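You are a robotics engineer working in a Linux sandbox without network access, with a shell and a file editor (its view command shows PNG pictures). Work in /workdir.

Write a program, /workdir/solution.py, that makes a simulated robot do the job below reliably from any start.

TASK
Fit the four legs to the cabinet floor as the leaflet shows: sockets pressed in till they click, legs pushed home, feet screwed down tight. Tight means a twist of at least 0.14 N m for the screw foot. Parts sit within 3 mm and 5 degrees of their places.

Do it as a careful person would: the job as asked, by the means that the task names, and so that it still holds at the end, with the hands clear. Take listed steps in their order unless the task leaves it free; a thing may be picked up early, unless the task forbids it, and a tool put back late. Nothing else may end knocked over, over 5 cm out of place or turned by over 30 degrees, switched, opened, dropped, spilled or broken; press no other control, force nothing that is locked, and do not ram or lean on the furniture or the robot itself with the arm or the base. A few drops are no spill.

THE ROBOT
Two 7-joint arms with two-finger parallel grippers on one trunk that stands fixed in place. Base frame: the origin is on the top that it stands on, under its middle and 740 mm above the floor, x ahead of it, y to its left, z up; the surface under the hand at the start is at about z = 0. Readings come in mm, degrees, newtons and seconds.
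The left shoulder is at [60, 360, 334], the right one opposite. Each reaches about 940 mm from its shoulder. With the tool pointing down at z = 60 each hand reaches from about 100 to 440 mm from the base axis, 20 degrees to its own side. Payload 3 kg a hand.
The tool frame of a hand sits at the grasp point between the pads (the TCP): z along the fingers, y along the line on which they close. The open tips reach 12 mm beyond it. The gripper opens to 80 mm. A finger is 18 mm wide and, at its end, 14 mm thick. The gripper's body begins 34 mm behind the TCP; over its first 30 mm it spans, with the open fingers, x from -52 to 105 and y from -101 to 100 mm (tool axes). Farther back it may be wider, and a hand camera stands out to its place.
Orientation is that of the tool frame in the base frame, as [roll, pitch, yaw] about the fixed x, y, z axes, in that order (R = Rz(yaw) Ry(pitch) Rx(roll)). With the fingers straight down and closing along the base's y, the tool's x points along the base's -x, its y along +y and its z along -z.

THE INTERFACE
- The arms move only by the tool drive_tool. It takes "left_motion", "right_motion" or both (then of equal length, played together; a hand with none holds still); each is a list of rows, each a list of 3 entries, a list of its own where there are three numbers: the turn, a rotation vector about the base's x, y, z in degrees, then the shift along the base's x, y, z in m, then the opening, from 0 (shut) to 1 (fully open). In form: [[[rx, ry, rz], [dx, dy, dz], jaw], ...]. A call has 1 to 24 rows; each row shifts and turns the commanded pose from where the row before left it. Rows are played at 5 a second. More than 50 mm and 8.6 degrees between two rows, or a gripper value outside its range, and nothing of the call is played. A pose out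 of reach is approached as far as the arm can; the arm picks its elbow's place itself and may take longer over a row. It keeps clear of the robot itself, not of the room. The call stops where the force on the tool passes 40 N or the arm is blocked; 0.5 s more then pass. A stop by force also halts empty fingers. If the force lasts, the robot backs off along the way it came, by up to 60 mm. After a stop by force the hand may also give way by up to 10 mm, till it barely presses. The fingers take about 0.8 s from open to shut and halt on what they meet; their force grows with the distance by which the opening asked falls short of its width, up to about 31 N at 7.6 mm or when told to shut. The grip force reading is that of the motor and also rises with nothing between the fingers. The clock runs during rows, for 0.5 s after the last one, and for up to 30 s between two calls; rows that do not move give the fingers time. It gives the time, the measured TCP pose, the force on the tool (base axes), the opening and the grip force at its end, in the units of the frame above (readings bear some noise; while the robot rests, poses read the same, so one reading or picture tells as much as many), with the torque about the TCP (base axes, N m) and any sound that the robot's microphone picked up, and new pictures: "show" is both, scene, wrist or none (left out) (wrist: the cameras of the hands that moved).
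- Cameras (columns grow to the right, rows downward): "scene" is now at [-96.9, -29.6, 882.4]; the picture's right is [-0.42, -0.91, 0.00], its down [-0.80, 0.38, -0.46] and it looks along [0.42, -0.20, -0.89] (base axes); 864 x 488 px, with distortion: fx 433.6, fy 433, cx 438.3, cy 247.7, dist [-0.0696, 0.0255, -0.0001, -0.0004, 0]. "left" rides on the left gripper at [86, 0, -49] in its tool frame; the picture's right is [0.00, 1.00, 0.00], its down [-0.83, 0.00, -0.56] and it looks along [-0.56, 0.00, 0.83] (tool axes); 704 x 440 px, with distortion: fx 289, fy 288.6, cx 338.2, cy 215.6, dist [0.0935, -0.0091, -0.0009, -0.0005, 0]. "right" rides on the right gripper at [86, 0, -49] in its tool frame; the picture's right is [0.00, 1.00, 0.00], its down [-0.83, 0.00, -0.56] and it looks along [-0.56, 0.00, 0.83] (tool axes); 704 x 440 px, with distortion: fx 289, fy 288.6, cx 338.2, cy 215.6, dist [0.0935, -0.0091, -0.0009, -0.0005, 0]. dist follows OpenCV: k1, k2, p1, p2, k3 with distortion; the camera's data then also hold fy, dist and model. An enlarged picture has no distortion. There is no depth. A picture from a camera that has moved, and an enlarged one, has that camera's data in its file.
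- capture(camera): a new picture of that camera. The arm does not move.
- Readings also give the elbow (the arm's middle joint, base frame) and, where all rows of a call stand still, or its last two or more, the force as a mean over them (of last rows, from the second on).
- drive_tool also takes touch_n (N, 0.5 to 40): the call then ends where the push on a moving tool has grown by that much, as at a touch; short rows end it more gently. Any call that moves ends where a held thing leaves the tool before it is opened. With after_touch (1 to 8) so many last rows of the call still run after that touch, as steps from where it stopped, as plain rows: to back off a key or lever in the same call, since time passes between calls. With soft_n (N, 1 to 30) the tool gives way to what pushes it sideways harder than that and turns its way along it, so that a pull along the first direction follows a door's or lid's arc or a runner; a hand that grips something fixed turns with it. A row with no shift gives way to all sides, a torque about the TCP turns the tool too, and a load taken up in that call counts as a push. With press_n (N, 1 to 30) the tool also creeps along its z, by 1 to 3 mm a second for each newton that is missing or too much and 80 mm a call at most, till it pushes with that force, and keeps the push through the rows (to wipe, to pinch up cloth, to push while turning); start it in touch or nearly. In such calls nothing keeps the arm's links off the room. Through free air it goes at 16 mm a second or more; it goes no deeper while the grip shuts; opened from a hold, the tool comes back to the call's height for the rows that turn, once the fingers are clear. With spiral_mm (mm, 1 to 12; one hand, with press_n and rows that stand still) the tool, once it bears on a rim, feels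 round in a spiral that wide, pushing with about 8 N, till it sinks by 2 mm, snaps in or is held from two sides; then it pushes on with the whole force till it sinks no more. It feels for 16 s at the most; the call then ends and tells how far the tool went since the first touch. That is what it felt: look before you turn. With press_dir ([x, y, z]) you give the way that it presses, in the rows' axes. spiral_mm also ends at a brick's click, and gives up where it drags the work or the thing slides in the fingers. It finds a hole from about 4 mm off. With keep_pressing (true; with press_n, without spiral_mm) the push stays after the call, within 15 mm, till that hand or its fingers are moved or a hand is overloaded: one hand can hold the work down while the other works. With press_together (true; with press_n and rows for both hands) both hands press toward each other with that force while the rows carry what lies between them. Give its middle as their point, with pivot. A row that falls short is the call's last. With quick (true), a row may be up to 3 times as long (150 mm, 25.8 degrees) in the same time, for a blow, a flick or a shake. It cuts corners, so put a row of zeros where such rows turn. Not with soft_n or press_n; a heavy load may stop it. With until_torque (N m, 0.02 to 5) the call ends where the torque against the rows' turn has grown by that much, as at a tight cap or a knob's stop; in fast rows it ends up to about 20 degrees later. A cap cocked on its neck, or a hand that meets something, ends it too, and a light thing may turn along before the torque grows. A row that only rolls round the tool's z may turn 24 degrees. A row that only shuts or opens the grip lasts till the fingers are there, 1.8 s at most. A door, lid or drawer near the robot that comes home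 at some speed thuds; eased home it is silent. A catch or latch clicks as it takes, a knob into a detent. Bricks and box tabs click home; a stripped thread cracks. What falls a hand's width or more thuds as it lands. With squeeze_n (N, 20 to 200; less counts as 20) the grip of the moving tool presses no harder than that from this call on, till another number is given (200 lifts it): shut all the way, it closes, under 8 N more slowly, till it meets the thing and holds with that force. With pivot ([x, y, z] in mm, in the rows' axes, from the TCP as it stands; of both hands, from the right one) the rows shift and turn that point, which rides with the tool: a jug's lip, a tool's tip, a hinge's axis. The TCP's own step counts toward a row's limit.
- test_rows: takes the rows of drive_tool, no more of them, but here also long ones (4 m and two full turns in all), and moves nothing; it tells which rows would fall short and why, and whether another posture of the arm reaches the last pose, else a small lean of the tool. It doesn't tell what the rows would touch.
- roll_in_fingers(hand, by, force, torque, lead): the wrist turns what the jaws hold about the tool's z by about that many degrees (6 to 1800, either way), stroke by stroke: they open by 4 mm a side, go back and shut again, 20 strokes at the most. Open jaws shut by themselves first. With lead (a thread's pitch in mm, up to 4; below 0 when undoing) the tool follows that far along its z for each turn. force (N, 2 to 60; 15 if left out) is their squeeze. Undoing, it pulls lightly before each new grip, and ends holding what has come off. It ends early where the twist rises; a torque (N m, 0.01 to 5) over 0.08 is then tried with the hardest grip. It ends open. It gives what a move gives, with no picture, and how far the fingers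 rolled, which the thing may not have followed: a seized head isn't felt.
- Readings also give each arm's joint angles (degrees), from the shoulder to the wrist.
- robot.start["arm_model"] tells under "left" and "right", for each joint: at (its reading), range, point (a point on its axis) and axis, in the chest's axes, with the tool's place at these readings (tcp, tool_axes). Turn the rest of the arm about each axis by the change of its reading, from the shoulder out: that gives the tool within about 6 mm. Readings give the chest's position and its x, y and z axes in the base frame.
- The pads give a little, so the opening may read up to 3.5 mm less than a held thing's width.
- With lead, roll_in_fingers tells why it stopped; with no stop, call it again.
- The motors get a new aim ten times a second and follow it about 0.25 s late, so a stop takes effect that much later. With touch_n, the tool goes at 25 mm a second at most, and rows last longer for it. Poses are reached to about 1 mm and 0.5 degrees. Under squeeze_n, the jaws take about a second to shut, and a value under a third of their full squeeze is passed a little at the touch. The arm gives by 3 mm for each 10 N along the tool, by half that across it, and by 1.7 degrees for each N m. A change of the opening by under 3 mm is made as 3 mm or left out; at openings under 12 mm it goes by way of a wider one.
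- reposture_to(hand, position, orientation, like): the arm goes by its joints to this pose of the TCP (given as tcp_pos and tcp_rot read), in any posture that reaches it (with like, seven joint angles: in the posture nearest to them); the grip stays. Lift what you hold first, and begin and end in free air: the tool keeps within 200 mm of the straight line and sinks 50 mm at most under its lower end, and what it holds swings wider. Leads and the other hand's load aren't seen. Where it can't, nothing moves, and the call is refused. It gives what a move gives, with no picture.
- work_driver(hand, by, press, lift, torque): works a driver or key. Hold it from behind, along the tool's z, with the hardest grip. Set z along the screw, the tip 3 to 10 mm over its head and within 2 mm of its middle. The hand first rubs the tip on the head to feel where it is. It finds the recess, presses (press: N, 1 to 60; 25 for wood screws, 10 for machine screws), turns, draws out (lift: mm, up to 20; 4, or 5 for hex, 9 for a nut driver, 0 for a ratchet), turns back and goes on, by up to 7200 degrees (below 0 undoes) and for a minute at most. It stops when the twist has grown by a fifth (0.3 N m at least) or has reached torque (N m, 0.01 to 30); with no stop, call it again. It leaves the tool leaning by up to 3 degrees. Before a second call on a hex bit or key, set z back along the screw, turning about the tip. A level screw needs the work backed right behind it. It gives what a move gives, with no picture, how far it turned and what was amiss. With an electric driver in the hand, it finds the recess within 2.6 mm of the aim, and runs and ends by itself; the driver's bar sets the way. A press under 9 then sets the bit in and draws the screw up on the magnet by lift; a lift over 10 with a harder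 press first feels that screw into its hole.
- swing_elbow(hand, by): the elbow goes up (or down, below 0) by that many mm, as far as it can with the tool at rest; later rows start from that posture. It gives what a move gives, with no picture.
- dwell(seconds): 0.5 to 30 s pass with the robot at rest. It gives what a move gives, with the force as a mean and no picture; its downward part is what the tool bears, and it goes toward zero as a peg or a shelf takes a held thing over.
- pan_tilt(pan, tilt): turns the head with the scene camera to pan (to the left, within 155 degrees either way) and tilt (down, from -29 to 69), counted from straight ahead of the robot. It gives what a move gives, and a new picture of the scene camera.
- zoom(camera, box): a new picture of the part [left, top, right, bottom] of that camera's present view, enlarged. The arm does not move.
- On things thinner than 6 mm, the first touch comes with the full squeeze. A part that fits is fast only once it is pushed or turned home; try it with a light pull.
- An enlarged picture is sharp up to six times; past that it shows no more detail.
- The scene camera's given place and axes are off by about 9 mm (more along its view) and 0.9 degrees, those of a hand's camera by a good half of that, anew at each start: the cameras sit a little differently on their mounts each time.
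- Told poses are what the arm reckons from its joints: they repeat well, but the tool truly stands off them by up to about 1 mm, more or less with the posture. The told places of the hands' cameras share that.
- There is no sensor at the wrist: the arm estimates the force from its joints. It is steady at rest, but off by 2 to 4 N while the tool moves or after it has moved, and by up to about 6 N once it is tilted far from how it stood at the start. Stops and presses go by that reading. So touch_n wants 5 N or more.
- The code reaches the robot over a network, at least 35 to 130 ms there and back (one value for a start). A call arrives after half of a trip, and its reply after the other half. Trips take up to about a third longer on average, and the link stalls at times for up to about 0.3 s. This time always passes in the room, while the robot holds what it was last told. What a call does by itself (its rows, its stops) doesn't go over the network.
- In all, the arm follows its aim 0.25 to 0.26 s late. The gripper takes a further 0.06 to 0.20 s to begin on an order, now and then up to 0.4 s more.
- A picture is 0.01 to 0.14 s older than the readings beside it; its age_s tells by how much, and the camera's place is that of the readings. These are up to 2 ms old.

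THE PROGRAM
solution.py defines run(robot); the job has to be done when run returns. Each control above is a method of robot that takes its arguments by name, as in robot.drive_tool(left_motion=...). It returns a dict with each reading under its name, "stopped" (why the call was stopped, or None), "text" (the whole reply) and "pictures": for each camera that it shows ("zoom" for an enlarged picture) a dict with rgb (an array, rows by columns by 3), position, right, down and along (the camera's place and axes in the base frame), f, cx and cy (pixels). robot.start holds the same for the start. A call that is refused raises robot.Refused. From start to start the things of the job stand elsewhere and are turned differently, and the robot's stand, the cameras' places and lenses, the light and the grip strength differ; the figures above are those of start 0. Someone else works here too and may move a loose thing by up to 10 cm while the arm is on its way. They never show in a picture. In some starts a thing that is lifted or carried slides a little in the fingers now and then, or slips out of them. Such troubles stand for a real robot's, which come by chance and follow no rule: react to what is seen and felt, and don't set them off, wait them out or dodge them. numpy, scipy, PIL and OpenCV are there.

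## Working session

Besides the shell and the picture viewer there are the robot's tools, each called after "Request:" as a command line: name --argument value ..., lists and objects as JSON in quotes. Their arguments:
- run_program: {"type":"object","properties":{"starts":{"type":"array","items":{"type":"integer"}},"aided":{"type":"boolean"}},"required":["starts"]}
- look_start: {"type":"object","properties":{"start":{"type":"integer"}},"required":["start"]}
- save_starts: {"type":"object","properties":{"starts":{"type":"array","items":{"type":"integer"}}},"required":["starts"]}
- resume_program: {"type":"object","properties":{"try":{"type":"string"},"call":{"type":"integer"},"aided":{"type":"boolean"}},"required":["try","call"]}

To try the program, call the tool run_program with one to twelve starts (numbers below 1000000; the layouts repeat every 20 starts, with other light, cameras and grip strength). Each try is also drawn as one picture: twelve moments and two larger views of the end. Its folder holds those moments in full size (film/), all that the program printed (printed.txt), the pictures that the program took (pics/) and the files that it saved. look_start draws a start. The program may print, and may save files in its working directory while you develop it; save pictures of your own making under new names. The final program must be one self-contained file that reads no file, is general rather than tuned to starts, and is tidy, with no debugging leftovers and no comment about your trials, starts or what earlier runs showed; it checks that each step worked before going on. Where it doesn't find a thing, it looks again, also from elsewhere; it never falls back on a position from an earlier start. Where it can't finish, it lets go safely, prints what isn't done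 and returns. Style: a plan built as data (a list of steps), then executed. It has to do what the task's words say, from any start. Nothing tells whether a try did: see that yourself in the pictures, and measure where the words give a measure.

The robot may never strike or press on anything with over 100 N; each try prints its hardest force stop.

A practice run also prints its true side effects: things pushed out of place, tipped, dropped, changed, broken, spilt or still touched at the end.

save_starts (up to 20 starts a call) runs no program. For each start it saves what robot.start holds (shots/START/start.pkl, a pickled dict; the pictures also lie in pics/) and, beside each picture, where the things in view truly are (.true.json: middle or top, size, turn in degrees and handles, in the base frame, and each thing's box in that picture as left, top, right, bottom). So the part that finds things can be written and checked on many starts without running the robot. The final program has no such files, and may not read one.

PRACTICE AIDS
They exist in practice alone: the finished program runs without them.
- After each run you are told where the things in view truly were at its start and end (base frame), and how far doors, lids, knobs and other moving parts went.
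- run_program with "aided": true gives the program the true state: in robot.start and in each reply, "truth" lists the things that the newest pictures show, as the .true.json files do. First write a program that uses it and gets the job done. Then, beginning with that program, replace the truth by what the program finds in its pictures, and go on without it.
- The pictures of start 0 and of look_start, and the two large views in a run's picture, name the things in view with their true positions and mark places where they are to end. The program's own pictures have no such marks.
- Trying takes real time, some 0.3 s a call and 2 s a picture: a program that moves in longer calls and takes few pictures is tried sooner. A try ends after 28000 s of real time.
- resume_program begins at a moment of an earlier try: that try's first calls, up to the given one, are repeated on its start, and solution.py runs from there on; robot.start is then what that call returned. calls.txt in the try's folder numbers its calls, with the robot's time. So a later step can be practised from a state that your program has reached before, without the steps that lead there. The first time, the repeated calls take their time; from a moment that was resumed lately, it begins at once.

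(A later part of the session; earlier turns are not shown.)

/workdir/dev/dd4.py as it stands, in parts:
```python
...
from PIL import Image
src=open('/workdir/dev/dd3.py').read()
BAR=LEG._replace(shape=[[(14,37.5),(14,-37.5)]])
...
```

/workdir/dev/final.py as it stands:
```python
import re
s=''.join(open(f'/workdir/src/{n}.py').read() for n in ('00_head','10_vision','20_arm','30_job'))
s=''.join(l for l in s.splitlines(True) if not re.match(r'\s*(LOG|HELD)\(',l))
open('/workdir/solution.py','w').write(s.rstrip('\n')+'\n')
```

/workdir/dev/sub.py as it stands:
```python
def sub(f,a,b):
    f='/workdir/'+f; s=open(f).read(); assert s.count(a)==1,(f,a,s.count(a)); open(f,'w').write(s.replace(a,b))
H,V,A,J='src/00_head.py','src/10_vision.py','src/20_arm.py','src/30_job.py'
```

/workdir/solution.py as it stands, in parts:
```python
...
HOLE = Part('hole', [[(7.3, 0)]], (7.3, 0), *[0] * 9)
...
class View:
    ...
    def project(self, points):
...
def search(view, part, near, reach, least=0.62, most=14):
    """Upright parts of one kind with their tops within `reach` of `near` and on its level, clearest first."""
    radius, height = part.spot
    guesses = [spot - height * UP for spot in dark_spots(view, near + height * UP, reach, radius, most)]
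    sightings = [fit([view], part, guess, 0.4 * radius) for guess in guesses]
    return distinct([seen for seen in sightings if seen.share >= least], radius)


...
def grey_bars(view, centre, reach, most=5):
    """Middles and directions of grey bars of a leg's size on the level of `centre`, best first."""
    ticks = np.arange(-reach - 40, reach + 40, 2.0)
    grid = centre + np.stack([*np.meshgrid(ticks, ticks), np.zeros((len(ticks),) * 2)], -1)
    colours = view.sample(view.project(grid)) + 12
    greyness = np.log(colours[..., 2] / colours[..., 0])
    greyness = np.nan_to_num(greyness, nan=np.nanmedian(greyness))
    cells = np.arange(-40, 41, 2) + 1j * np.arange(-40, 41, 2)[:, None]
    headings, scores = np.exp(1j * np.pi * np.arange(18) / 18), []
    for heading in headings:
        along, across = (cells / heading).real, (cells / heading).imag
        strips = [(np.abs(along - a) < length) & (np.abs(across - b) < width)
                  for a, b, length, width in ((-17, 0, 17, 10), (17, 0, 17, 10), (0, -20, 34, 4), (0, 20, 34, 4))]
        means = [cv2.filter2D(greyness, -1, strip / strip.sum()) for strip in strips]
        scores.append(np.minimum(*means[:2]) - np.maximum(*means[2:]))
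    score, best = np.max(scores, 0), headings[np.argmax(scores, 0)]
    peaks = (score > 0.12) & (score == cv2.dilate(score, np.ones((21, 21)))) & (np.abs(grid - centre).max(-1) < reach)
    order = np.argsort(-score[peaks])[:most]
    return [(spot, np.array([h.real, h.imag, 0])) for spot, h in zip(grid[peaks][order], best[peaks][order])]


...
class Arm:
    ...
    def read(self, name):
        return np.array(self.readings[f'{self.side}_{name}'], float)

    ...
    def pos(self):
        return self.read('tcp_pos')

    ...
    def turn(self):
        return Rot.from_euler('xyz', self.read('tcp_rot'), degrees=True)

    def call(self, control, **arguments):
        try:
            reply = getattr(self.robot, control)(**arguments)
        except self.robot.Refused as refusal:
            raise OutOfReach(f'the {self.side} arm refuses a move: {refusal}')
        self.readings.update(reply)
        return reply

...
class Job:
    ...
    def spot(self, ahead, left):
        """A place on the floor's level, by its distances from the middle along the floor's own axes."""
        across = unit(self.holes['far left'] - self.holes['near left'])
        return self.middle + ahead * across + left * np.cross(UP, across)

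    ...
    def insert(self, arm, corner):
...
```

```bash
cd /workdir && sed -n 295,632p solution.py
```

```text
    return x[:6], unpack(x), np.sqrt(np.mean(misses(x)[14:] ** 2))


# ---------------------------------------------------------------- moving

def tool_turn(yaw, tilt=0.0):
    """Fingers down with the camera toward yaw + 180; a positive tilt lifts the camera's side."""
    return Rot.from_euler('ZYX', [yaw, tilt, 0], degrees=True) * Rot.from_euler('y', 180, degrees=True)


def tip_depth(turn):
    """How far the lowest corner of the fingertips lies under the TCP."""
    axes = turn.as_matrix()
    return -TIP_REACH * axes[2, 2] + FINGER_HALF_WIDTH * abs(axes[2, 0])


class Arm:
    """One arm and its camera; `readings` holds the newest readings of both arms."""

    def __init__(self, robot, side, readings):
        self.robot, self.side, self.readings = robot, side, readings
        self.sign = 1 if side == 'left' else -1
        self.shoulder = robot.start['chest position'] + np.array(robot.start['arm_model'][side]['point'][1])
        self.mount = np.zeros(6)
        self.jaw = 1.0
        self.overdrive = np.zeros(3)
        self.parked = False

    def read(self, name):
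        return np.array(self.readings[f'{self.side}_{name}'], float)

    @property
    def pos(self):
        return self.read('tcp_pos')

    @property
    def turn(self):
        return Rot.from_euler('xyz', self.read('tcp_rot'), degrees=True)

    def call(self, control, **arguments):
        try:
            reply = getattr(self.robot, control)(**arguments)
        except self.robot.Refused as refusal:
            raise OutOfReach(f'the {self.side} arm refuses a move: {refusal}')
        self.readings.update(reply)
        return reply

    def row(self, turn=(0, 0, 0), shift=(0, 0, 0)):
        return [[float(a) for a in turn], [float(a) / 1000 for a in shift], self.jaw]

    def drive(self, rows, **options):
        for first in range(0, len(rows), 24):
            reply = self.call('drive_tool', **{f'{self.side}_motion': rows[first:first + 24]}, **options)
            if reply['stopped']:
                break
        return reply

    def rows_to(self, pos, turn=None, step=45.0):
        shift = pos - self.pos - self.overdrive
        self.overdrive = np.zeros(3)
        swing = np.zeros(3) if turn is None else (turn * self.turn.inv()).as_rotvec(degrees=True)
        count = int(np.ceil(max(np.linalg.norm(shift) / step, np.linalg.norm(swing) / 8.4, 1)))
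        return [self.row(swing / count, shift / count)] * count

    def rows_round(self, angle):
        count = max(1, int(np.ceil(abs(angle) / 24 - 1e-6)))
        return [self.row(turn=UP * angle / count)] * count

    def move(self, pos, turn=None, step=45.0, within=8.0):
        """Go straight to a pose at `step` mm a row, and correct till the TCP is `within` so many mm of it."""
        for _ in range(3):
            reply = self.drive(self.rows_to(pos, turn, step) + [self.row()])
            if reply['stopped']:
                raise Failed(f"the {self.side} arm was stopped: {reply['stopped']}")
            if np.linalg.norm(self.pos - pos) < within:
                return
        if np.linalg.norm(self.pos - pos) > 8.0:
            raise Failed(f'the {self.side} arm does not reach {np.round(pos)}')

    def reaches(self, poses):
        """Whether the arm can go straight through these poses, one after the other."""
        poses = [(self.pos, self.turn)] + poses
        rows = [self.row((turn * old_turn.inv()).as_rotvec(degrees=True), pos - old_pos)
                for (old_pos, old_turn), (pos, turn) in zip(poses, poses[1:])]
        return 'fall short' not in self.robot.test_rows(**{f'{self.side}_motion': rows})['text']

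    def rise(self, height):
        if self.pos[2] < height - 5:
            self.move(np.array([*self.pos[:2], height]), step=35.0)

    def back_off(self, distance):
        self.move(self.pos - distance * self.turn.apply(UP), step=25.0)

    def touch_down(self, height):
        """Sink to that height, or till something is felt."""
        rows = self.rows_to(np.array([*self.pos[:2], height]), step=3.0)
        return bool(self.drive(rows, touch_n=6)['stopped'])

    def press(self, force, rows, **options):
        """Push straight down through the rows; tells whether something was heard to snap in."""
        self.overdrive = -PRESS_GIVE * force * UP
        return 'snap' in self.drive(rows, press_n=force, press_dir=[0, 0, -1], **options)['text'].partition('heard:')[2]

    def set_jaws(self, opening):
        self.jaw = opening / 80
        self.drive([self.row()])

    def grips(self, part):
        return -3.5 < self.read('width') - part.width < 2.0

    def reposture(self, pos, turn, like):
        reply = self.call('reposture_to', hand=self.side, position=[float(a) for a in pos], like=[float(a) for a in like],
                          orientation=[float(a) for a in turn.as_euler('xyz', degrees=True)])
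        self.overdrive, self.parked = np.zeros(3), False
        if reply['stopped']:
            raise Failed(f"the {self.side} arm was stopped: {reply['stopped']}")

    def enter(self, pos, turn):
        """Go by the joints to a pose over the work, in the plain elbow-up posture."""
        roll = (turn * tool_turn(self.bearing(pos)).inv()).as_euler('ZYX', degrees=True)[0]
        self.reposture(pos, turn, [-self.sign * self.bearing(pos), 0, 0, 135, 0, 45, self.sign * roll])

    def park(self):
        if not self.parked:
            pos, yaw, like = PARKING[self.side]
            self.reposture(np.array(pos), tool_turn(yaw), like)
            self.parked = True

    def bearing(self, point):
        return heading(point - self.shoulder)

    def stance(self, target, offset=np.zeros(3), tilt=0, roll=0):
        """The tilt nearest to `tilt`, and the pose, in which the arm has `target` at `offset` in the tool's axes."""
        for lean in sorted(range(-30, 41, 2), key=lambda a: abs(a - tilt)):
            plain = tool_turn(self.bearing(target), lean)
            turn = plain * Rot.from_euler('z', roll, degrees=True)
            pos = target - turn.apply(offset)
            if WRIST_REACH[0] < np.linalg.norm(pos + plain.apply(WRIST) - self.shoulder) < WRIST_REACH[1]:
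                return lean, pos, turn
        raise OutOfReach(f'the {self.side} arm cannot reach {np.round(target)}')

    def viewpoint(self, target, distance, tilt=0, roll=0):
        """A pose from which the camera has `target` in its middle."""
        return self.stance(target, CAMERA_PLACE + distance * CAMERA_AXIS, tilt, roll)[1:]

    def look(self):
        return View(self.robot.capture(camera=self.side)['pictures'][self.side], self.mount)


# ---------------------------------------------------------------- the work

Hold = namedtuple('Hold', 'arm part top axis tilt origin')   # top and axis are in the tool's axes


class Job:
    """The steps of the plan, and what has been found out so far."""

    def __init__(self, robot):
        self.robot = robot
        readings = dict(robot.start)
        self.arms = {side: Arm(robot, side, readings) for side in ('left', 'right')}
        self.holes = {}
        self.uppermost = dict.fromkeys(CORNERS, HOLE)
        self.stock = {side: {part.name: [] for part in PARTS} for side in self.arms}
        self.held = None

    def other(self, arm):
        return self.arms['right' if arm.side == 'left' else 'left']

    @property
    def middle(self):
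        return np.mean(list(self.holes.values()), 0)

    def level(self, height):
        return (self.middle[2] if self.holes else FLOOR_THICKNESS) + height

    def spot(self, ahead, left):
        """A place on the floor's level, by its distances from the middle along the floor's own axes."""
        across = unit(self.holes['far left'] - self.holes['near left'])
        return self.middle + ahead * across + left * np.cross(UP, across)

    def top_at(self, corner, part):
        return self.holes[corner] + part.fitted * UP

    def clear(self, arm):
        if not arm.parked:
            arm.rise(self.level(175))
            arm.park()

    def upper_first(self):
        return sorted(self.arms.values(), key=lambda arm: -arm.pos[2])

    def clear_hands(self):
        for arm in self.upper_first():
            self.clear(arm)

    def take_turn(self, side):
        arm = self.arms[side]
        self.clear(self.other(arm))
        return arm

    def travel(self, arm, pos, turn):
        """Bring an empty hand over the parts' heads to a pose."""
        high = self.level(175)
        arm.rise(high)
        arm.enter(np.array([*pos[:2], max(pos[2], high)]), turn)
        if pos[2] < high:
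            arm.move(pos, turn)

    # ------------------------------------------------------------ finding things

    def look_at(self, arm, target, distance, tilt=0, roll=0):
        self.travel(arm, *arm.viewpoint(target, distance, tilt, roll))
        return arm.look()

    def clear_view(self):
        for arm in self.arms.values():
            arm.rise(PARKING[arm.side][0][2])
            arm.park()

    def find_floor(self):
        pan, tilt = self.robot.start['head pan, tilt']
        for more_pan, more_tilt in ((0, 0), (-25, -10), (30, -10), (0, -30)):
            reply = self.robot.pan_tilt(pan=pan + more_pan, tilt=tilt + more_tilt)
            view = View(reply['pictures']['scene'])
            middle = view.eye + view.axes[:, 2] * (FLOOR_THICKNESS - view.eye[2]) / view.axes[2, 2]
            self.holes = hole_pattern(search(view, HOLE, middle, 500, least=0.7, most=60), 8.0)
            if self.holes:
                return
        raise Failed('the cabinet floor is not in sight')

    def overlook(self, arm):
        view = self.look_at(arm, self.middle, 330, tilt=20)
        self.holes = hole_pattern(search(view, HOLE, self.middle, 200), 8.0) or self.holes
        return view

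    def feel_floor(self, side):
        """Touch the floor's middle with shut fingers, for its height."""
        arm = self.take_turn(side)
        self.overlook(arm)
        arm.jaw = 0.0
        arm.move(*arm.stance(self.middle + (TIP_REACH + 12) * UP)[1:])
        if not arm.touch_down(self.middle[2]):
            raise Failed('the cabinet floor is not felt where it was seen')
        height = arm.pos[2] - tip_depth(arm.turn)
        self.holes = {name: np.array([*hole[:2], height]) for name, hole in self.holes.items()}
        arm.jaw = 1.0

    def calibrate(self, side):
        """Find how the hand's camera sits, from views of the holes with the hand turned several ways."""
        arm = self.take_turn(side)
        views = [self.overlook(arm)]
        first, second = FITTED_BY[side]
        for corner, roll in ((first, -80), (first, 0), (second, 0), (second, 100), (first, 100)):
            arm.move(*arm.viewpoint(self.holes[corner], 180, roll=roll * arm.sign))
            views.append(arm.look())
        sightings = []
        for view in views:
            view.remount(np.zeros(6))
            for name, hole in self.holes.items():
                if unit(view.eye - hole)[2] > 0.53:
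                    sightings += [(view, name, view.project(seen.top)) for seen in search(view, HOLE, hole, 25, 0.8)[:1]]
        mount, holes, scatter = solve_mount(sightings, self.holes)
        if len({id(view) for view, _, _ in sightings}) < 5 or scatter > 1.0:
            raise Failed(f'the {side} camera does not see the holes well')
        arm.mount, self.holes = mount, holes

    def survey(self, arm, out, ahead):
        """Look over the tray at this arm's end of the floor, and note the loose parts, the nearest last."""
        spot, along = self.spot(ahead, arm.sign * out), self.spot(0, arm.sign) - self.middle
        view = self.look_at(arm, spot, 310, tilt=20)
        loose = [seen for kind in PARTS for seen in search(view, kind, spot + kind.stored * UP, 190)
                 if (seen.top - self.middle) @ along > 200]
        loose = [seen for seen in loose if all(seen.share > rival.share - 0.12 for rival in loose
                                               if np.linalg.norm((seen.top - rival.top)[:2]) < 35)]
        loose.sort(key=lambda seen: -np.linalg.norm(seen.top - arm.shoulder))
        self.stock[arm.side] = {kind.name: [seen.top for seen in loose if seen.part is kind] for kind in PARTS}

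    def whereabouts(self, arm, part):
        """Places where a loose part of that kind may stand: as last seen, then from one new look after another."""
        for lookout in (None, (300, 0), (300, 70), (380, -30), (200, 0)):
            if lookout:
                self.survey(arm, *lookout)
            while self.stock[arm.side][part.name]:
                yield self.stock[arm.side][part.name].pop()
        if part is LEG:
            stand = self.spot(0, 150)                  # where a leg that has fallen over is stood up again
            yield stand + LEG.length * UP
            self.lay_out(arm)
            self.stand_up(self.take_turn('left'), stand)
            yield stand + LEG.length * UP

    def height_over_seat(self, arm, part, corner):
        """Look at a fitted part: how far its top is over where it has to end."""
        top = self.top_at(corner, part)
        arm.rise(top[2] + 45)
        for distance, roll in ((170, 0), (200, 45 * arm.sign)):
            arm.move(*arm.viewpoint(top, distance, roll=roll))
            view = arm.look()
            guesses = [top + rise * UP for rise in (0, 6, 12)] + [seen.top for seen in search(view, part, top, 15)]
            seen = clearest(fit([view], part, guess, 3.0, freedom=3) for guess in guesses)
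            if seen.share > 0.65 and np.linalg.norm((seen.top - top)[:2]) < 8:
                self.holes[corner] = np.array([*seen.top[:2], self.holes[corner][2]])
                return seen.top[2] - top[2]
        self.uppermost[corner] = BENEATH[part.name]
        raise Failed(f'the {corner} {part.name} is not in its place')

    # ------------------------------------------------------------ fitting the parts

    def pick(self, arm, part):
        for near in self.whereabouts(arm, part):
            tilt, _, turn = arm.stance(near + (TIP_REACH - part.grip) * UP)
            self.travel(arm, near - turn.apply(CAMERA_PLACE + 160 * CAMERA_AXIS), turn)
            view = arm.look()
            top = sight(view, part, near, reach=20)
            if top is not None:
                break
        else:
            raise Failed(f'no loose {part.name} is in sight')
        raised = fit([view], part, top, 3.0, freedom=3).top
        if part is LEG and raised[2] > top[2] + 6:     # it stands on its tray, not in it
            top = raised
        arm.set_jaws(part.width + 24)
        pos = top + (tip_depth(turn) - part.grip) * UP
        if tilt:
            arm.move(pos + 30 * UP, turn)
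        arm.move(pos, turn, step=22.0, within=1.5)
        arm.set_jaws(0)
        if not arm.grips(part):
            raise Failed(f'the {part.name} is not in the fingers')
        back = arm.turn.inv()
        self.held = Hold(arm, part, back.apply(top - arm.pos) * [1, 0, 1], unit(back.apply(UP) * [1, 0, 1]), tilt,
                         (arm.pos, turn))
        arm.rise(self.level(part.carried))

    def carry(self, arm, corner):
        """Bring the held part over a corner; gives the pose in which its tip would meet the mouth there."""
        part, tilt = self.held.part, self.held.tilt
```

```bash
cd /workdir && cat > /tmp/t1.py <<'EOF'
import sys
sys.path.insert(0, '/workdir/dev')
from sub import *
sub(V, """    headings, scores = np.exp(1j * np.pi * np.arange(18) / 18), []
    for heading in headings:
        along, across = (cells / heading).real, (cells / heading).imag
""", """    ways, scores = np.exp(1j * np.pi * np.arange(18) / 18), []
    for way in ways:
        along, across = (cells / way).real, (cells / way).imag
""")
sub(V, "np.max(scores, 0), headings[np.argmax(scores, 0)]", "np.max(scores, 0), ways[np.argmax(scores, 0)]")
sub(V, "return [(spot, np.array([h.real, h.imag, 0])) for spot, h in zip(grid[peaks][order], best[peaks][order])]",
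       "return [(spot, np.array([way.real, way.imag, 0])) for spot, way in zip(grid[peaks][order], best[peaks][order])]")
sub(J, "spot, along = self.spot(ahead, arm.sign * out), self.spot(0, arm.sign) - self.middle",
       "spot, outward = self.spot(ahead, arm.sign * out), self.spot(0, arm.sign) - self.middle")
sub(J, "if (seen.top - self.middle) @ along > 200]", "if (seen.top - self.middle) @ outward > 200]")
EOF
python3 /tmp/t1.py && python3 dev/final.py && awk 'length > 120 {print FILENAME": "FNR": "length}' solution.py; python3 -m pyflakes solution.py 2>&1 | head; python3 -c "import ast;ast.parse(open('solution.py').read())"; grep -n "LOG\|HELD\|truth\|open(" solution.py; ls runs | tail -3
```

```text
solution.py: 406: 122
solution.py: 556: 121
python3.13: No module named pyflakes
027_start61
027_start62
027_start63
```

```bash
cd /workdir && cat > /tmp/t2.py <<'EOF'
import sys
sys.path.insert(0, '/workdir/dev')
from sub import *
sub(A, """        reply = self.call('reposture_to', hand=self.side, position=[float(a) for a in pos], like=[float(a) for a in like],
                          orientation=[float(a) for a in turn.as_euler('xyz', degrees=True)])
""", """        reply = self.call('reposture_to', hand=self.side, position=pos.tolist(), like=[float(a) for a in like],
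                          orientation=turn.as_euler('xyz', degrees=True).tolist())
""")
sub(J, """                    sightings += [(view, name, view.project(seen.top)) for seen in search(view, HOLE, hole, 25, 0.8)[:1]]
""", """                    found = search(view, HOLE, hole, 25, least=0.8)
                    sightings += [(view, name, view.project(seen.top)) for seen in found[:1]]
""")
EOF
python3 /tmp/t2.py && python3 dev/final.py && awk 'length > 120 {print FILENAME": "FNR": "length}' solution.py; grep -n "reposture(" solution.py; python3 - <<'EOF'
import ast
src=open('/workdir/solution.py').read()
tree=ast.parse(src)
names={}
for n in ast.walk(tree):
    if isinstance(n,ast.Name): names.setdefault(n.id,[0,0])[isinstance(n.ctx,ast.Load)]+=1
    if isinstance(n,ast.Attribute): names.setdefault(n.attr,[0,0])[isinstance(n.ctx,ast.Load)]+=1
    if isinstance(n,(ast.FunctionDef,ast.ClassDef)): names.setdefault(n.name,[0,0])[0]+=1
print([k for k,(s,l) in names.items() if l==0])
EOF
```

```text
405:    def reposture(self, pos, turn, like):
415:        self.reposture(pos, turn, [-self.sign * self.bearing(pos), 0, 0, 135, 0, 45, self.sign * roll])
420:            self.reposture(np.array(pos), tool_turn(yaw), like)
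748:        arm.reposture(waist - 65 * ahead + 150 * UP, turn, TIGHTENING[arm.side][0])
786:        screwer.reposture(top - 100 * pointing, turn, like)
861:        arm.reposture(place + 210 * UP, turn, TIGHTENING[arm.side][0])
['run', '__init__', '_']
```

Request:
run_program --starts '[64,65,66,67,68,69,70,71,72,73,74,75]'

```text
start 64: the program ran to its end; ended at 992 s after 611 calls; force stops 0; side effects: none; picture: runs/028_start64/film.png
truly, at the start (base frame, mm): cabinet leg middle [476.0, 124.0, 62.0], turned -90.0 degrees; cabinet leg middle [476.0, 29.0, 62.0], turned -90.0 degrees; cabinet leg middle [476.0, -481.0, 62.0], turned -90.0 degrees; cabinet leg middle [476.0, -576.0, 62.0], turned -90.0 degrees; leg socket middle [266.0, 124.0, 44.0], turned -90.0 degrees; screw foot middle [371.0, 124.0, 35.0], turned -90.0 degrees; leg socket middle [266.0, 29.0, 44.0], turned -90.0 degrees; screw foot middle [371.0, 29.0, 35.0], turned -90.0 degrees; leg socket middle [266.0, -481.0, 44.0], turned -90.0 degrees; screw foot middle [371.0, -481.0, 35.0], turned -90.0 degrees; leg socket middle [266.0, -576.0, 44.0], turned -90.0 degrees; screw foot middle [371.0, -576.0, 35.0], turned -90.0 degrees; carton leaflet middle [676.0, -55.0, 133.0], turned 90.0 degrees; legs leaflet middle [657.0, -557.0, 133.0], turned -88.0 degrees; cabinet floor middle [371.0, -226.0, 22.0], turned -90.0 degrees; legs kit board middle [371.0, -226.0, 18.0], turned -90.0 degrees
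truly, at the end (base frame, mm): cabinet leg middle [303.0, -96.0, 75.0], turned -1.0 degrees; cabinet leg middle [304.0, -355.0, 75.0], turned -1.0 degrees; cabinet leg middle [443.0, -96.0, 75.0], turned 81.0 degrees; cabinet leg middle [444.0, -356.0, 75.0], turned 45.0 degrees; leg socket middle [303.0, -96.0, 39.0], turned -105.0 degrees; screw foot middle [303.0, -96.0, 111.0], turned 7.0 degrees; leg socket middle [304.0, -356.0, 39.0], turned -104.0 degrees; screw foot middle [304.0, -355.0, 111.0], turned 7.0 degrees; leg socket middle [443.0, -96.0, 39.0], turned 35.0 degrees; screw foot middle [443.0, -96.0, 111.0], turned 87.0 degrees; leg socket middle [444.0, -356.0, 39.0], turned -44.0 degrees; screw foot middle [444.0, -356.0, 111.0], turned 53.0 degrees
truly, parts that move: parts carton back top flap turns from 90 (shut) to 0 (open) degrees: 0 at the start, 0 to 0 on the way, 0 at the end
All four legs are fitted and their feet are tight.

start 65: the program ran to its end; ended at 995 s after 606 calls; force stops 0; side effects: none; picture: runs/028_start65/film.png
truly, at the start (base frame, mm): cabinet leg middle [426.0, 124.0, 62.0], turned -90.0 degrees; cabinet leg middle [426.0, 29.0, 62.0], turned -90.0 degrees; cabinet leg middle [426.0, -481.0, 62.0], turned -90.0 degrees; cabinet leg middle [426.0, -576.0, 62.0], turned -90.0 degrees; leg socket middle [216.0, 124.0, 44.0], turned -90.0 degrees; screw foot middle [321.0, 124.0, 35.0], turned -90.0 degrees; leg socket middle [216.0, 29.0, 44.0], turned -90.0 degrees; screw foot middle [321.0, 29.0, 35.0], turned -90.0 degrees; screw foot middle [321.0, -481.0, 35.0], turned -90.0 degrees; screw foot middle [321.0, -576.0, 35.0], turned -90.0 degrees; carton leaflet middle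 [626.0, -55.0, 133.0], turned 90.0 degrees; legs leaflet middle [613.0, -551.0, 133.0], turned -90.0 degrees; cabinet floor middle [321.0, -226.0, 22.0], turned -90.0 degrees; legs kit board middle [321.0, -226.0, 18.0], turned -90.0 degrees
truly, at the end (base frame, mm): cabinet leg middle [253.0, -97.0, 75.0], turned -2.0 degrees; cabinet leg middle [253.0, -357.0, 75.0], turned -62.0 degrees; cabinet leg middle [393.0, -97.0, 75.0], turned 90.0 degrees; cabinet leg middle [393.0, -357.0, 75.0], turned 67.0 degrees; leg socket middle [253.0, -97.0, 39.0], turned -102.0 degrees; screw foot middle [253.0, -97.0, 111.0], turned 8.0 degrees; leg socket middle [253.0, -357.0, 39.0], turned -161.0 degrees; screw foot middle [253.0, -357.0, 111.0], turned -59.0 degrees; leg socket middle [393.0, -97.0, 39.0], turned 47.0 degrees; screw foot middle [393.0, -97.0, 111.0], turned 96.0 degrees; leg socket middle [393.0, -357.0, 39.0], turned -37.0 degrees; screw foot middle [393.0, -357.0, 111.0], turned 76.0 degrees; legs leaflet middle [613.0, -551.0, 133.0], turned -90.0 degrees
truly, parts that move: parts carton back top flap turns from 90 (shut) to 0 (open) degrees: 0 at the start, 0 to 0 on the way, 0 at the end
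All four legs are fitted and their feet are tight.

start 66: the program ran to its end; ended at 979 s after 602 calls; force stops 0; side effects: none; picture: runs/028_start66/film.png
truly, at the start (base frame, mm): cabinet leg middle [476.0, 124.0, 62.0], turned -90.0 degrees; cabinet leg middle [476.0, 29.0, 62.0], turned -90.0 degrees; cabinet leg middle [476.0, -481.0, 62.0], turned -90.0 degrees; cabinet leg middle [476.0, -576.0, 62.0], turned -90.0 degrees; leg socket middle [266.0, 124.0, 44.0], turned -90.0 degrees; screw foot middle [371.0, 124.0, 35.0], turned -90.0 degrees; leg socket middle [266.0, 29.0, 44.0], turned -90.0 degrees; screw foot middle [371.0, 29.0, 35.0], turned -90.0 degrees; leg socket middle [266.0, -481.0, 44.0], turned -90.0 degrees; screw foot middle [371.0, -481.0, 35.0], turned -90.0 degrees; leg socket middle [266.0, -576.0, 44.0], turned -90.0 degrees; screw foot middle [371.0, -576.0, 35.0], turned -90.0 degrees; carton leaflet middle [676.0, -55.0, 133.0], turned 90.0 degrees; cabinet floor middle [371.0, -226.0, 22.0], turned -90.0 degrees; legs kit board middle [371.0, -226.0, 18.0], turned -90.0 degrees; legs leaflet middle [649.0, -568.0, 133.0], turned -87.0 degrees
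truly, at the end (base frame, mm): cabinet leg middle [304.0, -96.0, 75.0], turned -2.0 degrees; cabinet leg middle [303.0, -356.0, 75.0], turned -12.0 degrees; cabinet leg middle [444.0, -97.0, 75.0], turned 87.0 degrees; cabinet leg middle [443.0, -356.0, 75.0], turned 64.0 degrees; leg socket middle [303.0, -96.0, 39.0], turned -106.0 degrees; screw foot middle [304.0, -96.0, 111.0], turned 7.0 degrees; leg socket middle [303.0, -356.0, 39.0], turned -104.0 degrees; screw foot middle [303.0, -356.0, 111.0], turned -4.0 degrees; leg socket middle [443.0, -96.0, 39.0], turned 44.0 degrees; screw foot middle [445.0, -97.0, 112.0], turned 92.0 degrees; leg socket middle [443.0, -356.0, 39.0], turned -44.0 degrees; screw foot middle [443.0, -356.0, 111.0], turned 69.0 degrees
truly, parts that move: parts carton back top flap turns from 90 (shut) to 0 (open) degrees: 0 at the start, 0 to 0 on the way, 0 at the end
All four legs are fitted and their feet are tight.

start 67: the program ran to its end; ended at 1186 s after 735 calls; force stops 0; side effects: none; picture: runs/028_start67/film.png
truly, at the start (base frame, mm): cabinet leg middle [426.0, 124.0, 62.0], turned -90.0 degrees; cabinet leg middle [426.0, 29.0, 62.0], turned -90.0 degrees; cabinet leg middle [426.0, -481.0, 62.0], turned -90.0 degrees; cabinet leg middle [426.0, -576.0, 62.0], turned -90.0 degrees; leg socket middle [216.0, 124.0, 44.0], turned -90.0 degrees; screw foot middle [321.0, 124.0, 35.0], turned -90.0 degrees; leg socket middle [216.0, 29.0, 44.0], turned -90.0 degrees; screw foot middle [321.0, 29.0, 35.0], turned -90.0 degrees; leg socket middle [216.0, -481.0, 44.0], turned -90.0 degrees; screw foot middle [321.0, -481.0, 35.0], turned -90.0 degrees; leg socket middle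 [216.0, -576.0, 44.0], turned -90.0 degrees; screw foot middle [321.0, -576.0, 35.0], turned -90.0 degrees; carton leaflet middle [626.0, -55.0, 133.0], turned 90.0 degrees; cabinet floor middle [321.0, -226.0, 22.0], turned -90.0 degrees; legs kit board middle [321.0, -226.0, 18.0], turned -90.0 degrees; legs leaflet middle [594.0, -523.0, 133.0], turned -90.0 degrees
truly, at the end (base frame, mm): cabinet leg middle [253.0, -96.0, 75.0], turned -3.0 degrees; cabinet leg middle [462.0, -33.0, 26.0], turned 95.0 degrees; cabinet leg middle [394.0, -356.0, 75.0], turned 41.0 degrees; cabinet leg middle [393.0, -96.0, 75.0], turned 101.0 degrees; leg socket middle [253.0, -96.0, 39.0], turned -101.0 degrees; screw foot middle [253.0, -96.0, 111.0], turned 7.0 degrees; leg socket middle [253.0, -356.0, 39.0], turned -160.0 degrees; screw foot middle [323.0, 31.0, 35.0], turned -119.0 degrees; leg socket middle [393.0, -96.0, 39.0], turned 52.0 degrees; screw foot middle [393.0, -96.0, 111.0], turned 95.0 degrees; leg socket middle [393.0, -356.0, 39.0], turned -36.0 degrees; screw foot middle [394.0, -356.0, 111.0], turned 77.0 degrees; legs leaflet middle [594.0, -523.0, 133.0], turned -90.0 degrees
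truly, parts that move: parts carton back top flap turns from 90 (shut) to 0 (open) degrees: 0 at the start, 0 to 0 on the way, 0 at the end
Trying to push home the near right leg: the left arm was stopped: stopped in row 4 (left hand): the held thing left the tool; the commanded pose is now the measured one.
Trying to push home the near right leg: no loose leg is in sight, standing or lying.
Trying to push home the near right leg: no loose leg is in sight, standing or lying.
Not done: push home the near right leg.
Trying to push home the far left leg: the right arm was stopped: stopped in row 4 (right hand): the held thing left the tool; the commanded pose is now the measured one.
Not done: set on the near right foot.
Not done: screw down the near right foot.
Not done: tighten the near right foot.
Not done: check the near right leg.

start 68: the program ran to its end; ended at 995 s after 612 calls; force stops 0; side effects: none; picture: runs/028_start68/film.png
truly, at the start (base frame, mm): cabinet leg middle [426.0, 124.0, 62.0], turned -90.0 degrees; cabinet leg middle [426.0, 29.0, 62.0], turned -90.0 degrees; cabinet leg middle [426.0, -481.0, 62.0], turned -90.0 degrees; cabinet leg middle [426.0, -576.0, 62.0], turned -90.0 degrees; leg socket middle [216.0, 124.0, 44.0], turned -90.0 degrees; screw foot middle [321.0, 124.0, 35.0], turned -90.0 degrees; leg socket middle [216.0, 29.0, 44.0], turned -90.0 degrees; screw foot middle [321.0, 29.0, 35.0], turned -90.0 degrees; screw foot middle [321.0, -481.0, 35.0], turned -90.0 degrees; leg socket middle [216.0, -576.0, 44.0], turned -90.0 degrees; screw foot middle [321.0, -576.0, 35.0], turned -90.0 degrees; carton leaflet middle [626.0, -55.0, 133.0], turned 90.0 degrees; legs leaflet middle [598.0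, -571.0, 133.0], turned -91.0 degrees; cabinet floor middle [321.0, -226.0, 22.0], turned -90.0 degrees; legs kit board middle [321.0, -226.0, 18.0], turned -90.0 degrees; parts carton front top flap middle [836.0, -140.0, 2.0], turned to 0.0 degrees (shut 90.0, open 0.0)
truly, at the end (base frame, mm): cabinet leg middle [253.0, -97.0, 75.0], turned -3.0 degrees; cabinet leg middle [252.0, -356.0, 75.0], turned 114.0 degrees; cabinet leg middle [393.0, -97.0, 75.0], turned 89.0 degrees; cabinet leg middle [392.0, -357.0, 75.0], turned 67.0 degrees; leg socket middle [253.0, -96.0, 39.0], turned -102.0 degrees; screw foot middle [253.0, -97.0, 111.0], turned 6.0 degrees; leg socket middle [252.0, -356.0, 39.0], turned -161.0 degrees; screw foot middle [252.0, -356.0, 111.0], turned 122.0 degrees; leg socket middle [393.0, -97.0, 39.0], turned 47.0 degrees; screw foot middle [393.0, -97.0, 111.0], turned 95.0 degrees; leg socket middle [392.0, -357.0, 39.0], turned -36.0 degrees; screw foot middle [392.0, -357.0, 111.0], turned 77.0 degrees; legs leaflet middle [598.0, -571.0, 133.0], turned -91.0 degrees
truly, parts that move: parts carton front top flap turns from 90 (shut) to 0 (open) degrees: 0 at the start, 0 to 0 on the way, 0 at the end; parts carton back top flap turns from 90 (shut) to 0 (open) degrees: 0 at the start, 0 to 0 on the way, 0 at the end
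All four legs are fitted and their feet are tight.

start 69: the program ran to its end; ended at 978 s after 622 calls; force stops 0; side effects: none; picture: runs/028_start69/film.png
truly, at the start (base frame, mm): cabinet leg middle [426.0, 124.0, 62.0], turned -90.0 degrees; cabinet leg middle [426.0, 29.0, 62.0], turned -90.0 degrees; cabinet leg middle [426.0, -481.0, 62.0], turned -90.0 degrees; cabinet leg middle [426.0, -576.0, 62.0], turned -90.0 degrees; leg socket middle [216.0, 124.0, 44.0], turned -90.0 degrees; screw foot middle [321.0, 124.0, 35.0], turned -90.0 degrees; leg socket middle [216.0, 29.0, 44.0], turned -90.0 degrees; screw foot middle [321.0, 29.0, 35.0], turned -90.0 degrees; leg socket middle [216.0, -481.0, 44.0], turned -90.0 degrees; screw foot middle [321.0, -481.0, 35.0], turned -90.0 degrees; leg socket middle [216.0, -576.0, 44.0], turned -90.0 degrees; screw foot middle [321.0, -576.0, 35.0], turned -90.0 degrees; carton leaflet middle [626.0, -55.0, 133.0], turned 90.0 degrees; legs leaflet middle [596.0, -549.0, 133.0], turned -88.0 degrees; cabinet floor middle [321.0, -226.0, 22.0], turned -90.0 degrees; legs kit board middle [321.0, -226.0, 18.0], turned -90.0 degrees
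truly, at the end (base frame, mm): cabinet leg middle [249.0, -96.0, 75.0], turned -1.0 degrees; cabinet leg middle [250.0, -356.0, 75.0], turned 114.0 degrees; cabinet leg middle [389.0, -96.0, 75.0], turned 81.0 degrees; cabinet leg middle [390.0, -355.0, 75.0], turned 65.0 degrees; leg socket middle [249.0, -96.0, 39.0], turned -102.0 degrees; screw foot middle [249.0, -96.0, 111.0], turned 9.0 degrees; leg socket middle [250.0, -356.0, 39.0], turned -160.0 degrees; screw foot middle [250.0, -356.0, 111.0], turned 122.0 degrees; leg socket middle [389.0, -95.0, 39.0], turned 46.0 degrees; screw foot middle [389.0, -96.0, 111.0], turned 84.0 degrees; leg socket middle [390.0, -355.0, 39.0], turned -37.0 degrees; screw foot middle [390.0, -355.0, 111.0], turned 74.0 degrees; legs leaflet middle [596.0, -549.0, 133.0], turned -88.0 degrees
truly, parts that move: parts carton back top flap turns from 90 (shut) to 0 (open) degrees: 0 at the start, 0 to 0 on the way, 0 at the end
All four legs are fitted and their feet are tight.

start 70: the program ran to its end; ended at 1049 s after 619 calls; force stops 0; side effects: none; picture: runs/028_start70/film.png
truly, at the start (base frame, mm): cabinet leg middle [426.0, 124.0, 62.0], turned -90.0 degrees; cabinet leg middle [426.0, 29.0, 62.0], turned -90.0 degrees; cabinet leg middle [426.0, -481.0, 62.0], turned -90.0 degrees; cabinet leg middle [426.0, -576.0, 62.0], turned -90.0 degrees; leg socket middle [216.0, 124.0, 44.0], turned -90.0 degrees; screw foot middle [321.0, 124.0, 35.0], turned -90.0 degrees; leg socket middle [216.0, 29.0, 44.0], turned -90.0 degrees; screw foot middle [321.0, 29.0, 35.0], turned -90.0 degrees; leg socket middle [216.0, -481.0, 44.0], turned -90.0 degrees; screw foot middle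 [321.0, -481.0, 35.0], turned -90.0 degrees; leg socket middle [216.0, -576.0, 44.0], turned -90.0 degrees; screw foot middle [321.0, -576.0, 35.0], turned -90.0 degrees; carton leaflet middle [626.0, -55.0, 133.0], turned 90.0 degrees; cabinet floor middle [321.0, -226.0, 22.0], turned -90.0 degrees; legs leaflet middle [613.0, -529.0, 133.0], turned -90.0 degrees; legs kit board middle [321.0, -226.0, 18.0], turned -90.0 degrees
truly, at the end (base frame, mm): cabinet leg middle [252.0, -96.0, 75.0], turned -2.0 degrees; cabinet leg middle [252.0, -356.0, 75.0], turned 119.0 degrees; cabinet leg middle [392.0, -96.0, 75.0], turned 89.0 degrees; cabinet leg middle [392.0, -356.0, 75.0], turned 67.0 degrees; leg socket middle [252.0, -96.0, 39.0], turned -101.0 degrees; screw foot middle [252.0, -96.0, 111.0], turned 6.0 degrees; leg socket middle [252.0, -356.0, 39.0], turned -160.0 degrees; screw foot middle [252.0, -356.0, 111.0], turned 123.0 degrees; leg socket middle [392.0, -96.0, 39.0], turned 45.0 degrees; screw foot middle [392.0, -96.0, 111.0], turned 96.0 degrees; leg socket middle [392.0, -356.0, 39.0], turned -36.0 degrees; screw foot middle [392.0, -356.0, 111.0], turned 77.0 degrees
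truly, parts that move: parts carton back top flap turns from 90 (shut) to 0 (open) degrees: 0 at the start, 0 to 0 on the way, 0 at the end
All four legs are fitted and their feet are tight.

start 71: the program ran to its end; ended at 954 s after 603 calls; force stops 0; side effects: none; picture: runs/028_start71/film.png
truly, at the start (base frame, mm): cabinet leg middle [426.0, 124.0, 62.0], turned -90.0 degrees; cabinet leg middle [426.0, 29.0, 62.0], turned -90.0 degrees; cabinet leg middle [426.0, -481.0, 62.0], turned -90.0 degrees; cabinet leg middle [426.0, -576.0, 62.0], turned -90.0 degrees; leg socket middle [216.0, 124.0, 44.0], turned -90.0 degrees; screw foot middle [321.0, 124.0, 35.0], turned -90.0 degrees; leg socket middle [216.0, 29.0, 44.0], turned -90.0 degrees; screw foot middle [321.0, 29.0, 35.0], turned -90.0 degrees; leg socket middle [216.0, -481.0, 44.0], turned -90.0 degrees; screw foot middle [321.0, -481.0, 35.0], turned -90.0 degrees; leg socket middle [216.0, -576.0, 44.0], turned -90.0 degrees; screw foot middle [321.0, -576.0, 35.0], turned -90.0 degrees; carton leaflet middle [626.0, -55.0, 133.0], turned 90.0 degrees; legs leaflet middle [594.0, -502.0, 133.0], turned -88.0 degrees; cabinet floor middle [321.0, -226.0, 22.0], turned -90.0 degrees; legs kit board middle [321.0, -226.0, 18.0], turned -90.0 degrees
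truly, at the end (base frame, mm): cabinet leg middle [249.0, -97.0, 75.0], turned 0.0 degrees; cabinet leg middle [249.0, -357.0, 75.0], turned 124.0 degrees; cabinet leg middle [389.0, -97.0, 75.0], turned 90.0 degrees; cabinet leg middle [389.0, -357.0, 75.0], turned 66.0 degrees; leg socket middle [249.0, -97.0, 39.0], turned -102.0 degrees; screw foot middle [249.0, -97.0, 111.0], turned 10.0 degrees; leg socket middle [249.0, -357.0, 39.0], turned -160.0 degrees; screw foot middle [249.0, -357.0, 111.0], turned 132.0 degrees; leg socket middle [389.0, -97.0, 39.0], turned 47.0 degrees; screw foot middle [389.0, -97.0, 111.0], turned 95.0 degrees; leg socket middle [389.0, -357.0, 39.0], turned -43.0 degrees; screw foot middle [389.0, -357.0, 111.0], turned 77.0 degrees; legs leaflet middle [594.0, -502.0, 133.0], turned -88.0 degrees
truly, parts that move: parts carton back top flap turns from 90 (shut) to 0 (open) degrees: 0 at the start, 0 to 0 on the way, 0 at the end
Trying to check the near right leg: the left arm refuses a move: it found no way there; nothing moved.
Trying to check the near right leg: the left arm refuses a move: it found no way there; nothing moved.
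Trying to check the near right leg: the left arm refuses a move: it found no way there; nothing moved.
Not done: check the near right leg.

start 72: the program ran to its end; ended at 1001 s after 615 calls; force stops 0; side effects: none; picture: runs/028_start72/film.png
truly, at the start (base frame, mm): cabinet leg middle [426.0, 124.0, 62.0], turned -90.0 degrees; cabinet leg middle [426.0, 29.0, 62.0], turned -90.0 degrees; cabinet leg middle [426.0, -481.0, 62.0], turned -90.0 degrees; cabinet leg middle [426.0, -576.0, 62.0], turned -90.0 degrees; leg socket middle [216.0, 124.0, 44.0], turned -90.0 degrees; screw foot middle [321.0, 124.0, 35.0], turned -90.0 degrees; leg socket middle [216.0, 29.0, 44.0], turned -90.0 degrees; screw foot middle [321.0, 29.0, 35.0], turned -90.0 degrees; screw foot middle [321.0, -481.0, 35.0], turned -90.0 degrees; leg socket middle [216.0, -576.0, 44.0], turned -90.0 degrees; screw foot middle [321.0, -576.0, 35.0], turned -90.0 degrees; carton leaflet middle [626.0, -55.0, 133.0], turned 90.0 degrees; legs leaflet middle [601.0, -513.0, 133.0], turned -91.0 degrees; cabinet floor middle [321.0, -226.0, 22.0], turned -90.0 degrees; legs kit board middle [321.0, -226.0, 18.0], turned -90.0 degrees; parts carton front top flap middle [836.0, -140.0, 2.0], turned to 0.0 degrees (shut 90.0, open 0.0)
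truly, at the end (base frame, mm): cabinet leg middle [251.0, -96.0, 75.0], turned 0.0 degrees; cabinet leg middle [251.0, -356.0, 75.0], turned 116.0 degrees; cabinet leg middle [390.0, -95.0, 75.0], turned 91.0 degrees; cabinet leg middle [391.0, -356.0, 75.0], turned 65.0 degrees; leg socket middle [251.0, -96.0, 39.0], turned -101.0 degrees; screw foot middle [251.0, -96.0, 111.0], turned 9.0 degrees; leg socket middle [251.0, -356.0, 39.0], turned -161.0 degrees; screw foot middle [251.0, -356.0, 111.0], turned 125.0 degrees; leg socket middle [391.0, -95.0, 39.0], turned 46.0 degrees; screw foot middle [390.0, -95.0, 111.0], turned 98.0 degrees; leg socket middle [391.0, -355.0, 39.0], turned -36.0 degrees; screw foot middle [391.0, -356.0, 111.0], turned 74.0 degrees
truly, parts that move: parts carton front top flap turns from 90 (shut) to 0 (open) degrees: 0 at the start, 0 to 0 on the way, 0 at the end; parts carton back top flap turns from 90 (shut) to 0 (open) degrees: 0 at the start, 0 to 0 on the way, 0 at the end
All four legs are fitted and their feet are tight.

start 73: the program ran to its end; ended at 974 s after 608 calls; force stops 0; side effects: none; picture: runs/028_start73/film.png
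truly, at the start (base frame, mm): cabinet leg middle [426.0, 124.0, 62.0], turned -90.0 degrees; cabinet leg middle [426.0, 29.0, 62.0], turned -90.0 degrees; cabinet leg middle [426.0, -481.0, 62.0], turned -90.0 degrees; cabinet leg middle [426.0, -576.0, 62.0], turned -90.0 degrees; leg socket middle [216.0, 124.0, 44.0], turned -90.0 degrees; screw foot middle [321.0, 124.0, 35.0], turned -90.0 degrees; leg socket middle [216.0, 29.0, 44.0], turned -90.0 degrees; screw foot middle [321.0, 29.0, 35.0], turned -90.0 degrees; leg socket middle [216.0, -481.0, 44.0], turned -90.0 degrees; screw foot middle [321.0, -481.0, 35.0], turned -90.0 degrees; leg socket middle [216.0, -576.0, 44.0], turned -90.0 degrees; screw foot middle [321.0, -576.0, 35.0], turned -90.0 degrees; carton leaflet middle [626.0, -55.0, 133.0], turned 90.0 degrees; cabinet floor middle [321.0, -226.0, 22.0], turned -90.0 degrees; legs leaflet middle [599.0, -561.0, 133.0], turned -88.0 degrees; legs kit board middle [321.0, -226.0, 18.0], turned -90.0 degrees
truly, at the end (base frame, mm): cabinet leg middle [252.0, -97.0, 75.0], turned -1.0 degrees; cabinet leg middle [253.0, -357.0, 75.0], turned 117.0 degrees; cabinet leg middle [391.0, -96.0, 75.0], turned 90.0 degrees; cabinet leg middle [393.0, -356.0, 75.0], turned 67.0 degrees; leg socket middle [251.0, -97.0, 39.0], turned -101.0 degrees; screw foot middle [252.0, -97.0, 111.0], turned 8.0 degrees; leg socket middle [253.0, -357.0, 39.0], turned -161.0 degrees; screw foot middle [253.0, -357.0, 111.0], turned 121.0 degrees; leg socket middle [391.0, -96.0, 39.0], turned 49.0 degrees; screw foot middle [391.0, -96.0, 111.0], turned 97.0 degrees; leg socket middle [393.0, -356.0, 39.0], turned -36.0 degrees; screw foot middle [393.0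, -356.0, 111.0], turned 76.0 degrees; legs leaflet middle [599.0, -561.0, 133.0], turned -88.0 degrees
truly, parts that move: parts carton back top flap turns from 90 (shut) to 0 (open) degrees: 0 at the start, 0 to 0 on the way, 0 at the end
All four legs are fitted and their feet are tight.

start 74: the program ran to its end; ended at 975 s after 627 calls; force stops 0; side effects: none; picture: runs/028_start74/film.png
truly, at the start (base frame, mm): cabinet leg middle [426.0, 124.0, 62.0], turned -90.0 degrees; cabinet leg middle [426.0, 29.0, 62.0], turned -90.0 degrees; cabinet leg middle [426.0, -481.0, 62.0], turned -90.0 degrees; cabinet leg middle [426.0, -576.0, 62.0], turned -90.0 degrees; leg socket middle [216.0, 124.0, 44.0], turned -90.0 degrees; screw foot middle [321.0, 124.0, 35.0], turned -90.0 degrees; leg socket middle [216.0, 29.0, 44.0], turned -90.0 degrees; screw foot middle [321.0, 29.0, 35.0], turned -90.0 degrees; screw foot middle [321.0, -481.0, 35.0], turned -90.0 degrees; screw foot middle [321.0, -576.0, 35.0], turned -90.0 degrees; legs leaflet middle [591.0, -568.0, 133.0], turned -90.0 degrees; carton leaflet middle [626.0, -55.0, 133.0], turned 90.0 degrees; cabinet floor middle [321.0, -226.0, 22.0], turned -90.0 degrees; legs kit board middle [321.0, -226.0, 18.0], turned -90.0 degrees; parts carton front top flap middle [836.0, -140.0, 2.0], turned to 0.0 degrees (shut 90.0, open 0.0); parts carton left top flap middle [840.0, -175.0, 9.0], turned to 0.0 degrees (shut 90.0, open 0.0)
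truly, at the end (base frame, mm): cabinet leg middle [251.0, -96.0, 75.0], turned 3.0 degrees; cabinet leg middle [253.0, -357.0, 75.0], turned 114.0 degrees; cabinet leg middle [393.0, -356.0, 75.0], turned 47.0 degrees; cabinet leg middle [391.0, -96.0, 75.0], turned 102.0 degrees; leg socket middle [252.0, -97.0, 39.0], turned -109.0 degrees; screw foot middle [251.0, -96.0, 111.0], turned 7.0 degrees; leg socket middle [253.0, -357.0, 39.0], turned -161.0 degrees; screw foot middle [253.0, -357.0, 111.0], turned 122.0 degrees; leg socket middle [392.0, -96.0, 39.0], turned 49.0 degrees; screw foot middle [391.0, -96.0, 111.0], turned 95.0 degrees; leg socket middle [393.0, -356.0, 39.0], turned -35.0 degrees; screw foot middle [393.0, -356.0, 111.0], turned 70.0 degrees; legs leaflet middle [591.0, -568.0, 133.0], turned -90.0 degrees
truly, parts that move: parts carton front top flap turns from 90 (shut) to 0 (open) degrees: 0 at the start, 0 to 0 on the way, 0 at the end; parts carton left top flap turns from 90 (shut) to 0 (open) degrees: 0 at the start, 0 to 0 on the way, 0 at the end; parts carton back top flap turns from 90 (shut) to 0 (open) degrees: 0 at the start, 0 to 0 on the way, 0 at the end
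Trying to push home the near left leg: the left arm was stopped: stopped in row 4 (left hand): the held thing left the tool; the commanded pose is now the measured one.
All four legs are fitted and their feet are tight.

start 75: the program ran to its end; ended at 973 s after 604 calls; force stops 0; side effects: none; picture: runs/028_start75/film.png
truly, at the start (base frame, mm): cabinet leg middle [476.0, 124.0, 62.0], turned -90.0 degrees; cabinet leg middle [476.0, 29.0, 62.0], turned -90.0 degrees; cabinet leg middle [476.0, -481.0, 62.0], turned -90.0 degrees; cabinet leg middle [476.0, -576.0, 62.0], turned -90.0 degrees; leg socket middle [266.0, 124.0, 44.0], turned -90.0 degrees; screw foot middle [371.0, 124.0, 35.0], turned -90.0 degrees; leg socket middle [266.0, 29.0, 44.0], turned -90.0 degrees; screw foot middle [371.0, 29.0, 35.0], turned -90.0 degrees; leg socket middle [266.0, -481.0, 44.0], turned -90.0 degrees; screw foot middle [371.0, -481.0, 35.0], turned -90.0 degrees; leg socket middle [266.0, -576.0, 44.0], turned -90.0 degrees; screw foot middle [371.0, -576.0, 35.0], turned -90.0 degrees; carton leaflet middle [676.0, -55.0, 133.0], turned 90.0 degrees; legs leaflet middle [657.0, -551.0, 133.0], turned -90.0 degrees; cabinet floor middle [371.0, -226.0, 22.0], turned -90.0 degrees; legs kit board middle [371.0, -226.0, 18.0], turned -90.0 degrees
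truly, at the end (base frame, mm): cabinet leg middle [301.0, -96.0, 75.0], turned -1.0 degrees; cabinet leg middle [302.0, -356.0, 75.0], turned 9.0 degrees; cabinet leg middle [441.0, -95.0, 75.0], turned 88.0 degrees; cabinet leg middle [442.0, -355.0, 75.0], turned 66.0 degrees; leg socket middle [301.0, -96.0, 39.0], turned -106.0 degrees; screw foot middle [301.0, -96.0, 111.0], turned 7.0 degrees; leg socket middle [302.0, -356.0, 39.0], turned -104.0 degrees; screw foot middle [302.0, -356.0, 111.0], turned 11.0 degrees; leg socket middle [441.0, -96.0, 39.0], turned 34.0 degrees; screw foot middle [441.0, -95.0, 111.0], turned 93.0 degrees; leg socket middle [442.0, -356.0, 39.0], turned -44.0 degrees; screw foot middle [442.0, -355.0, 111.0], turned 73.0 degrees
truly, parts that move: parts carton back top flap turns from 90 (shut) to 0 (open) degrees: 0 at the start, 0 to 0 on the way, 0 at the end
Trying to push home the near right leg: the left arm was stopped: stopped in row 4 (left hand): the held thing left the tool; the commanded pose is now the measured one.
All four legs are fitted and their feet are tight.
```

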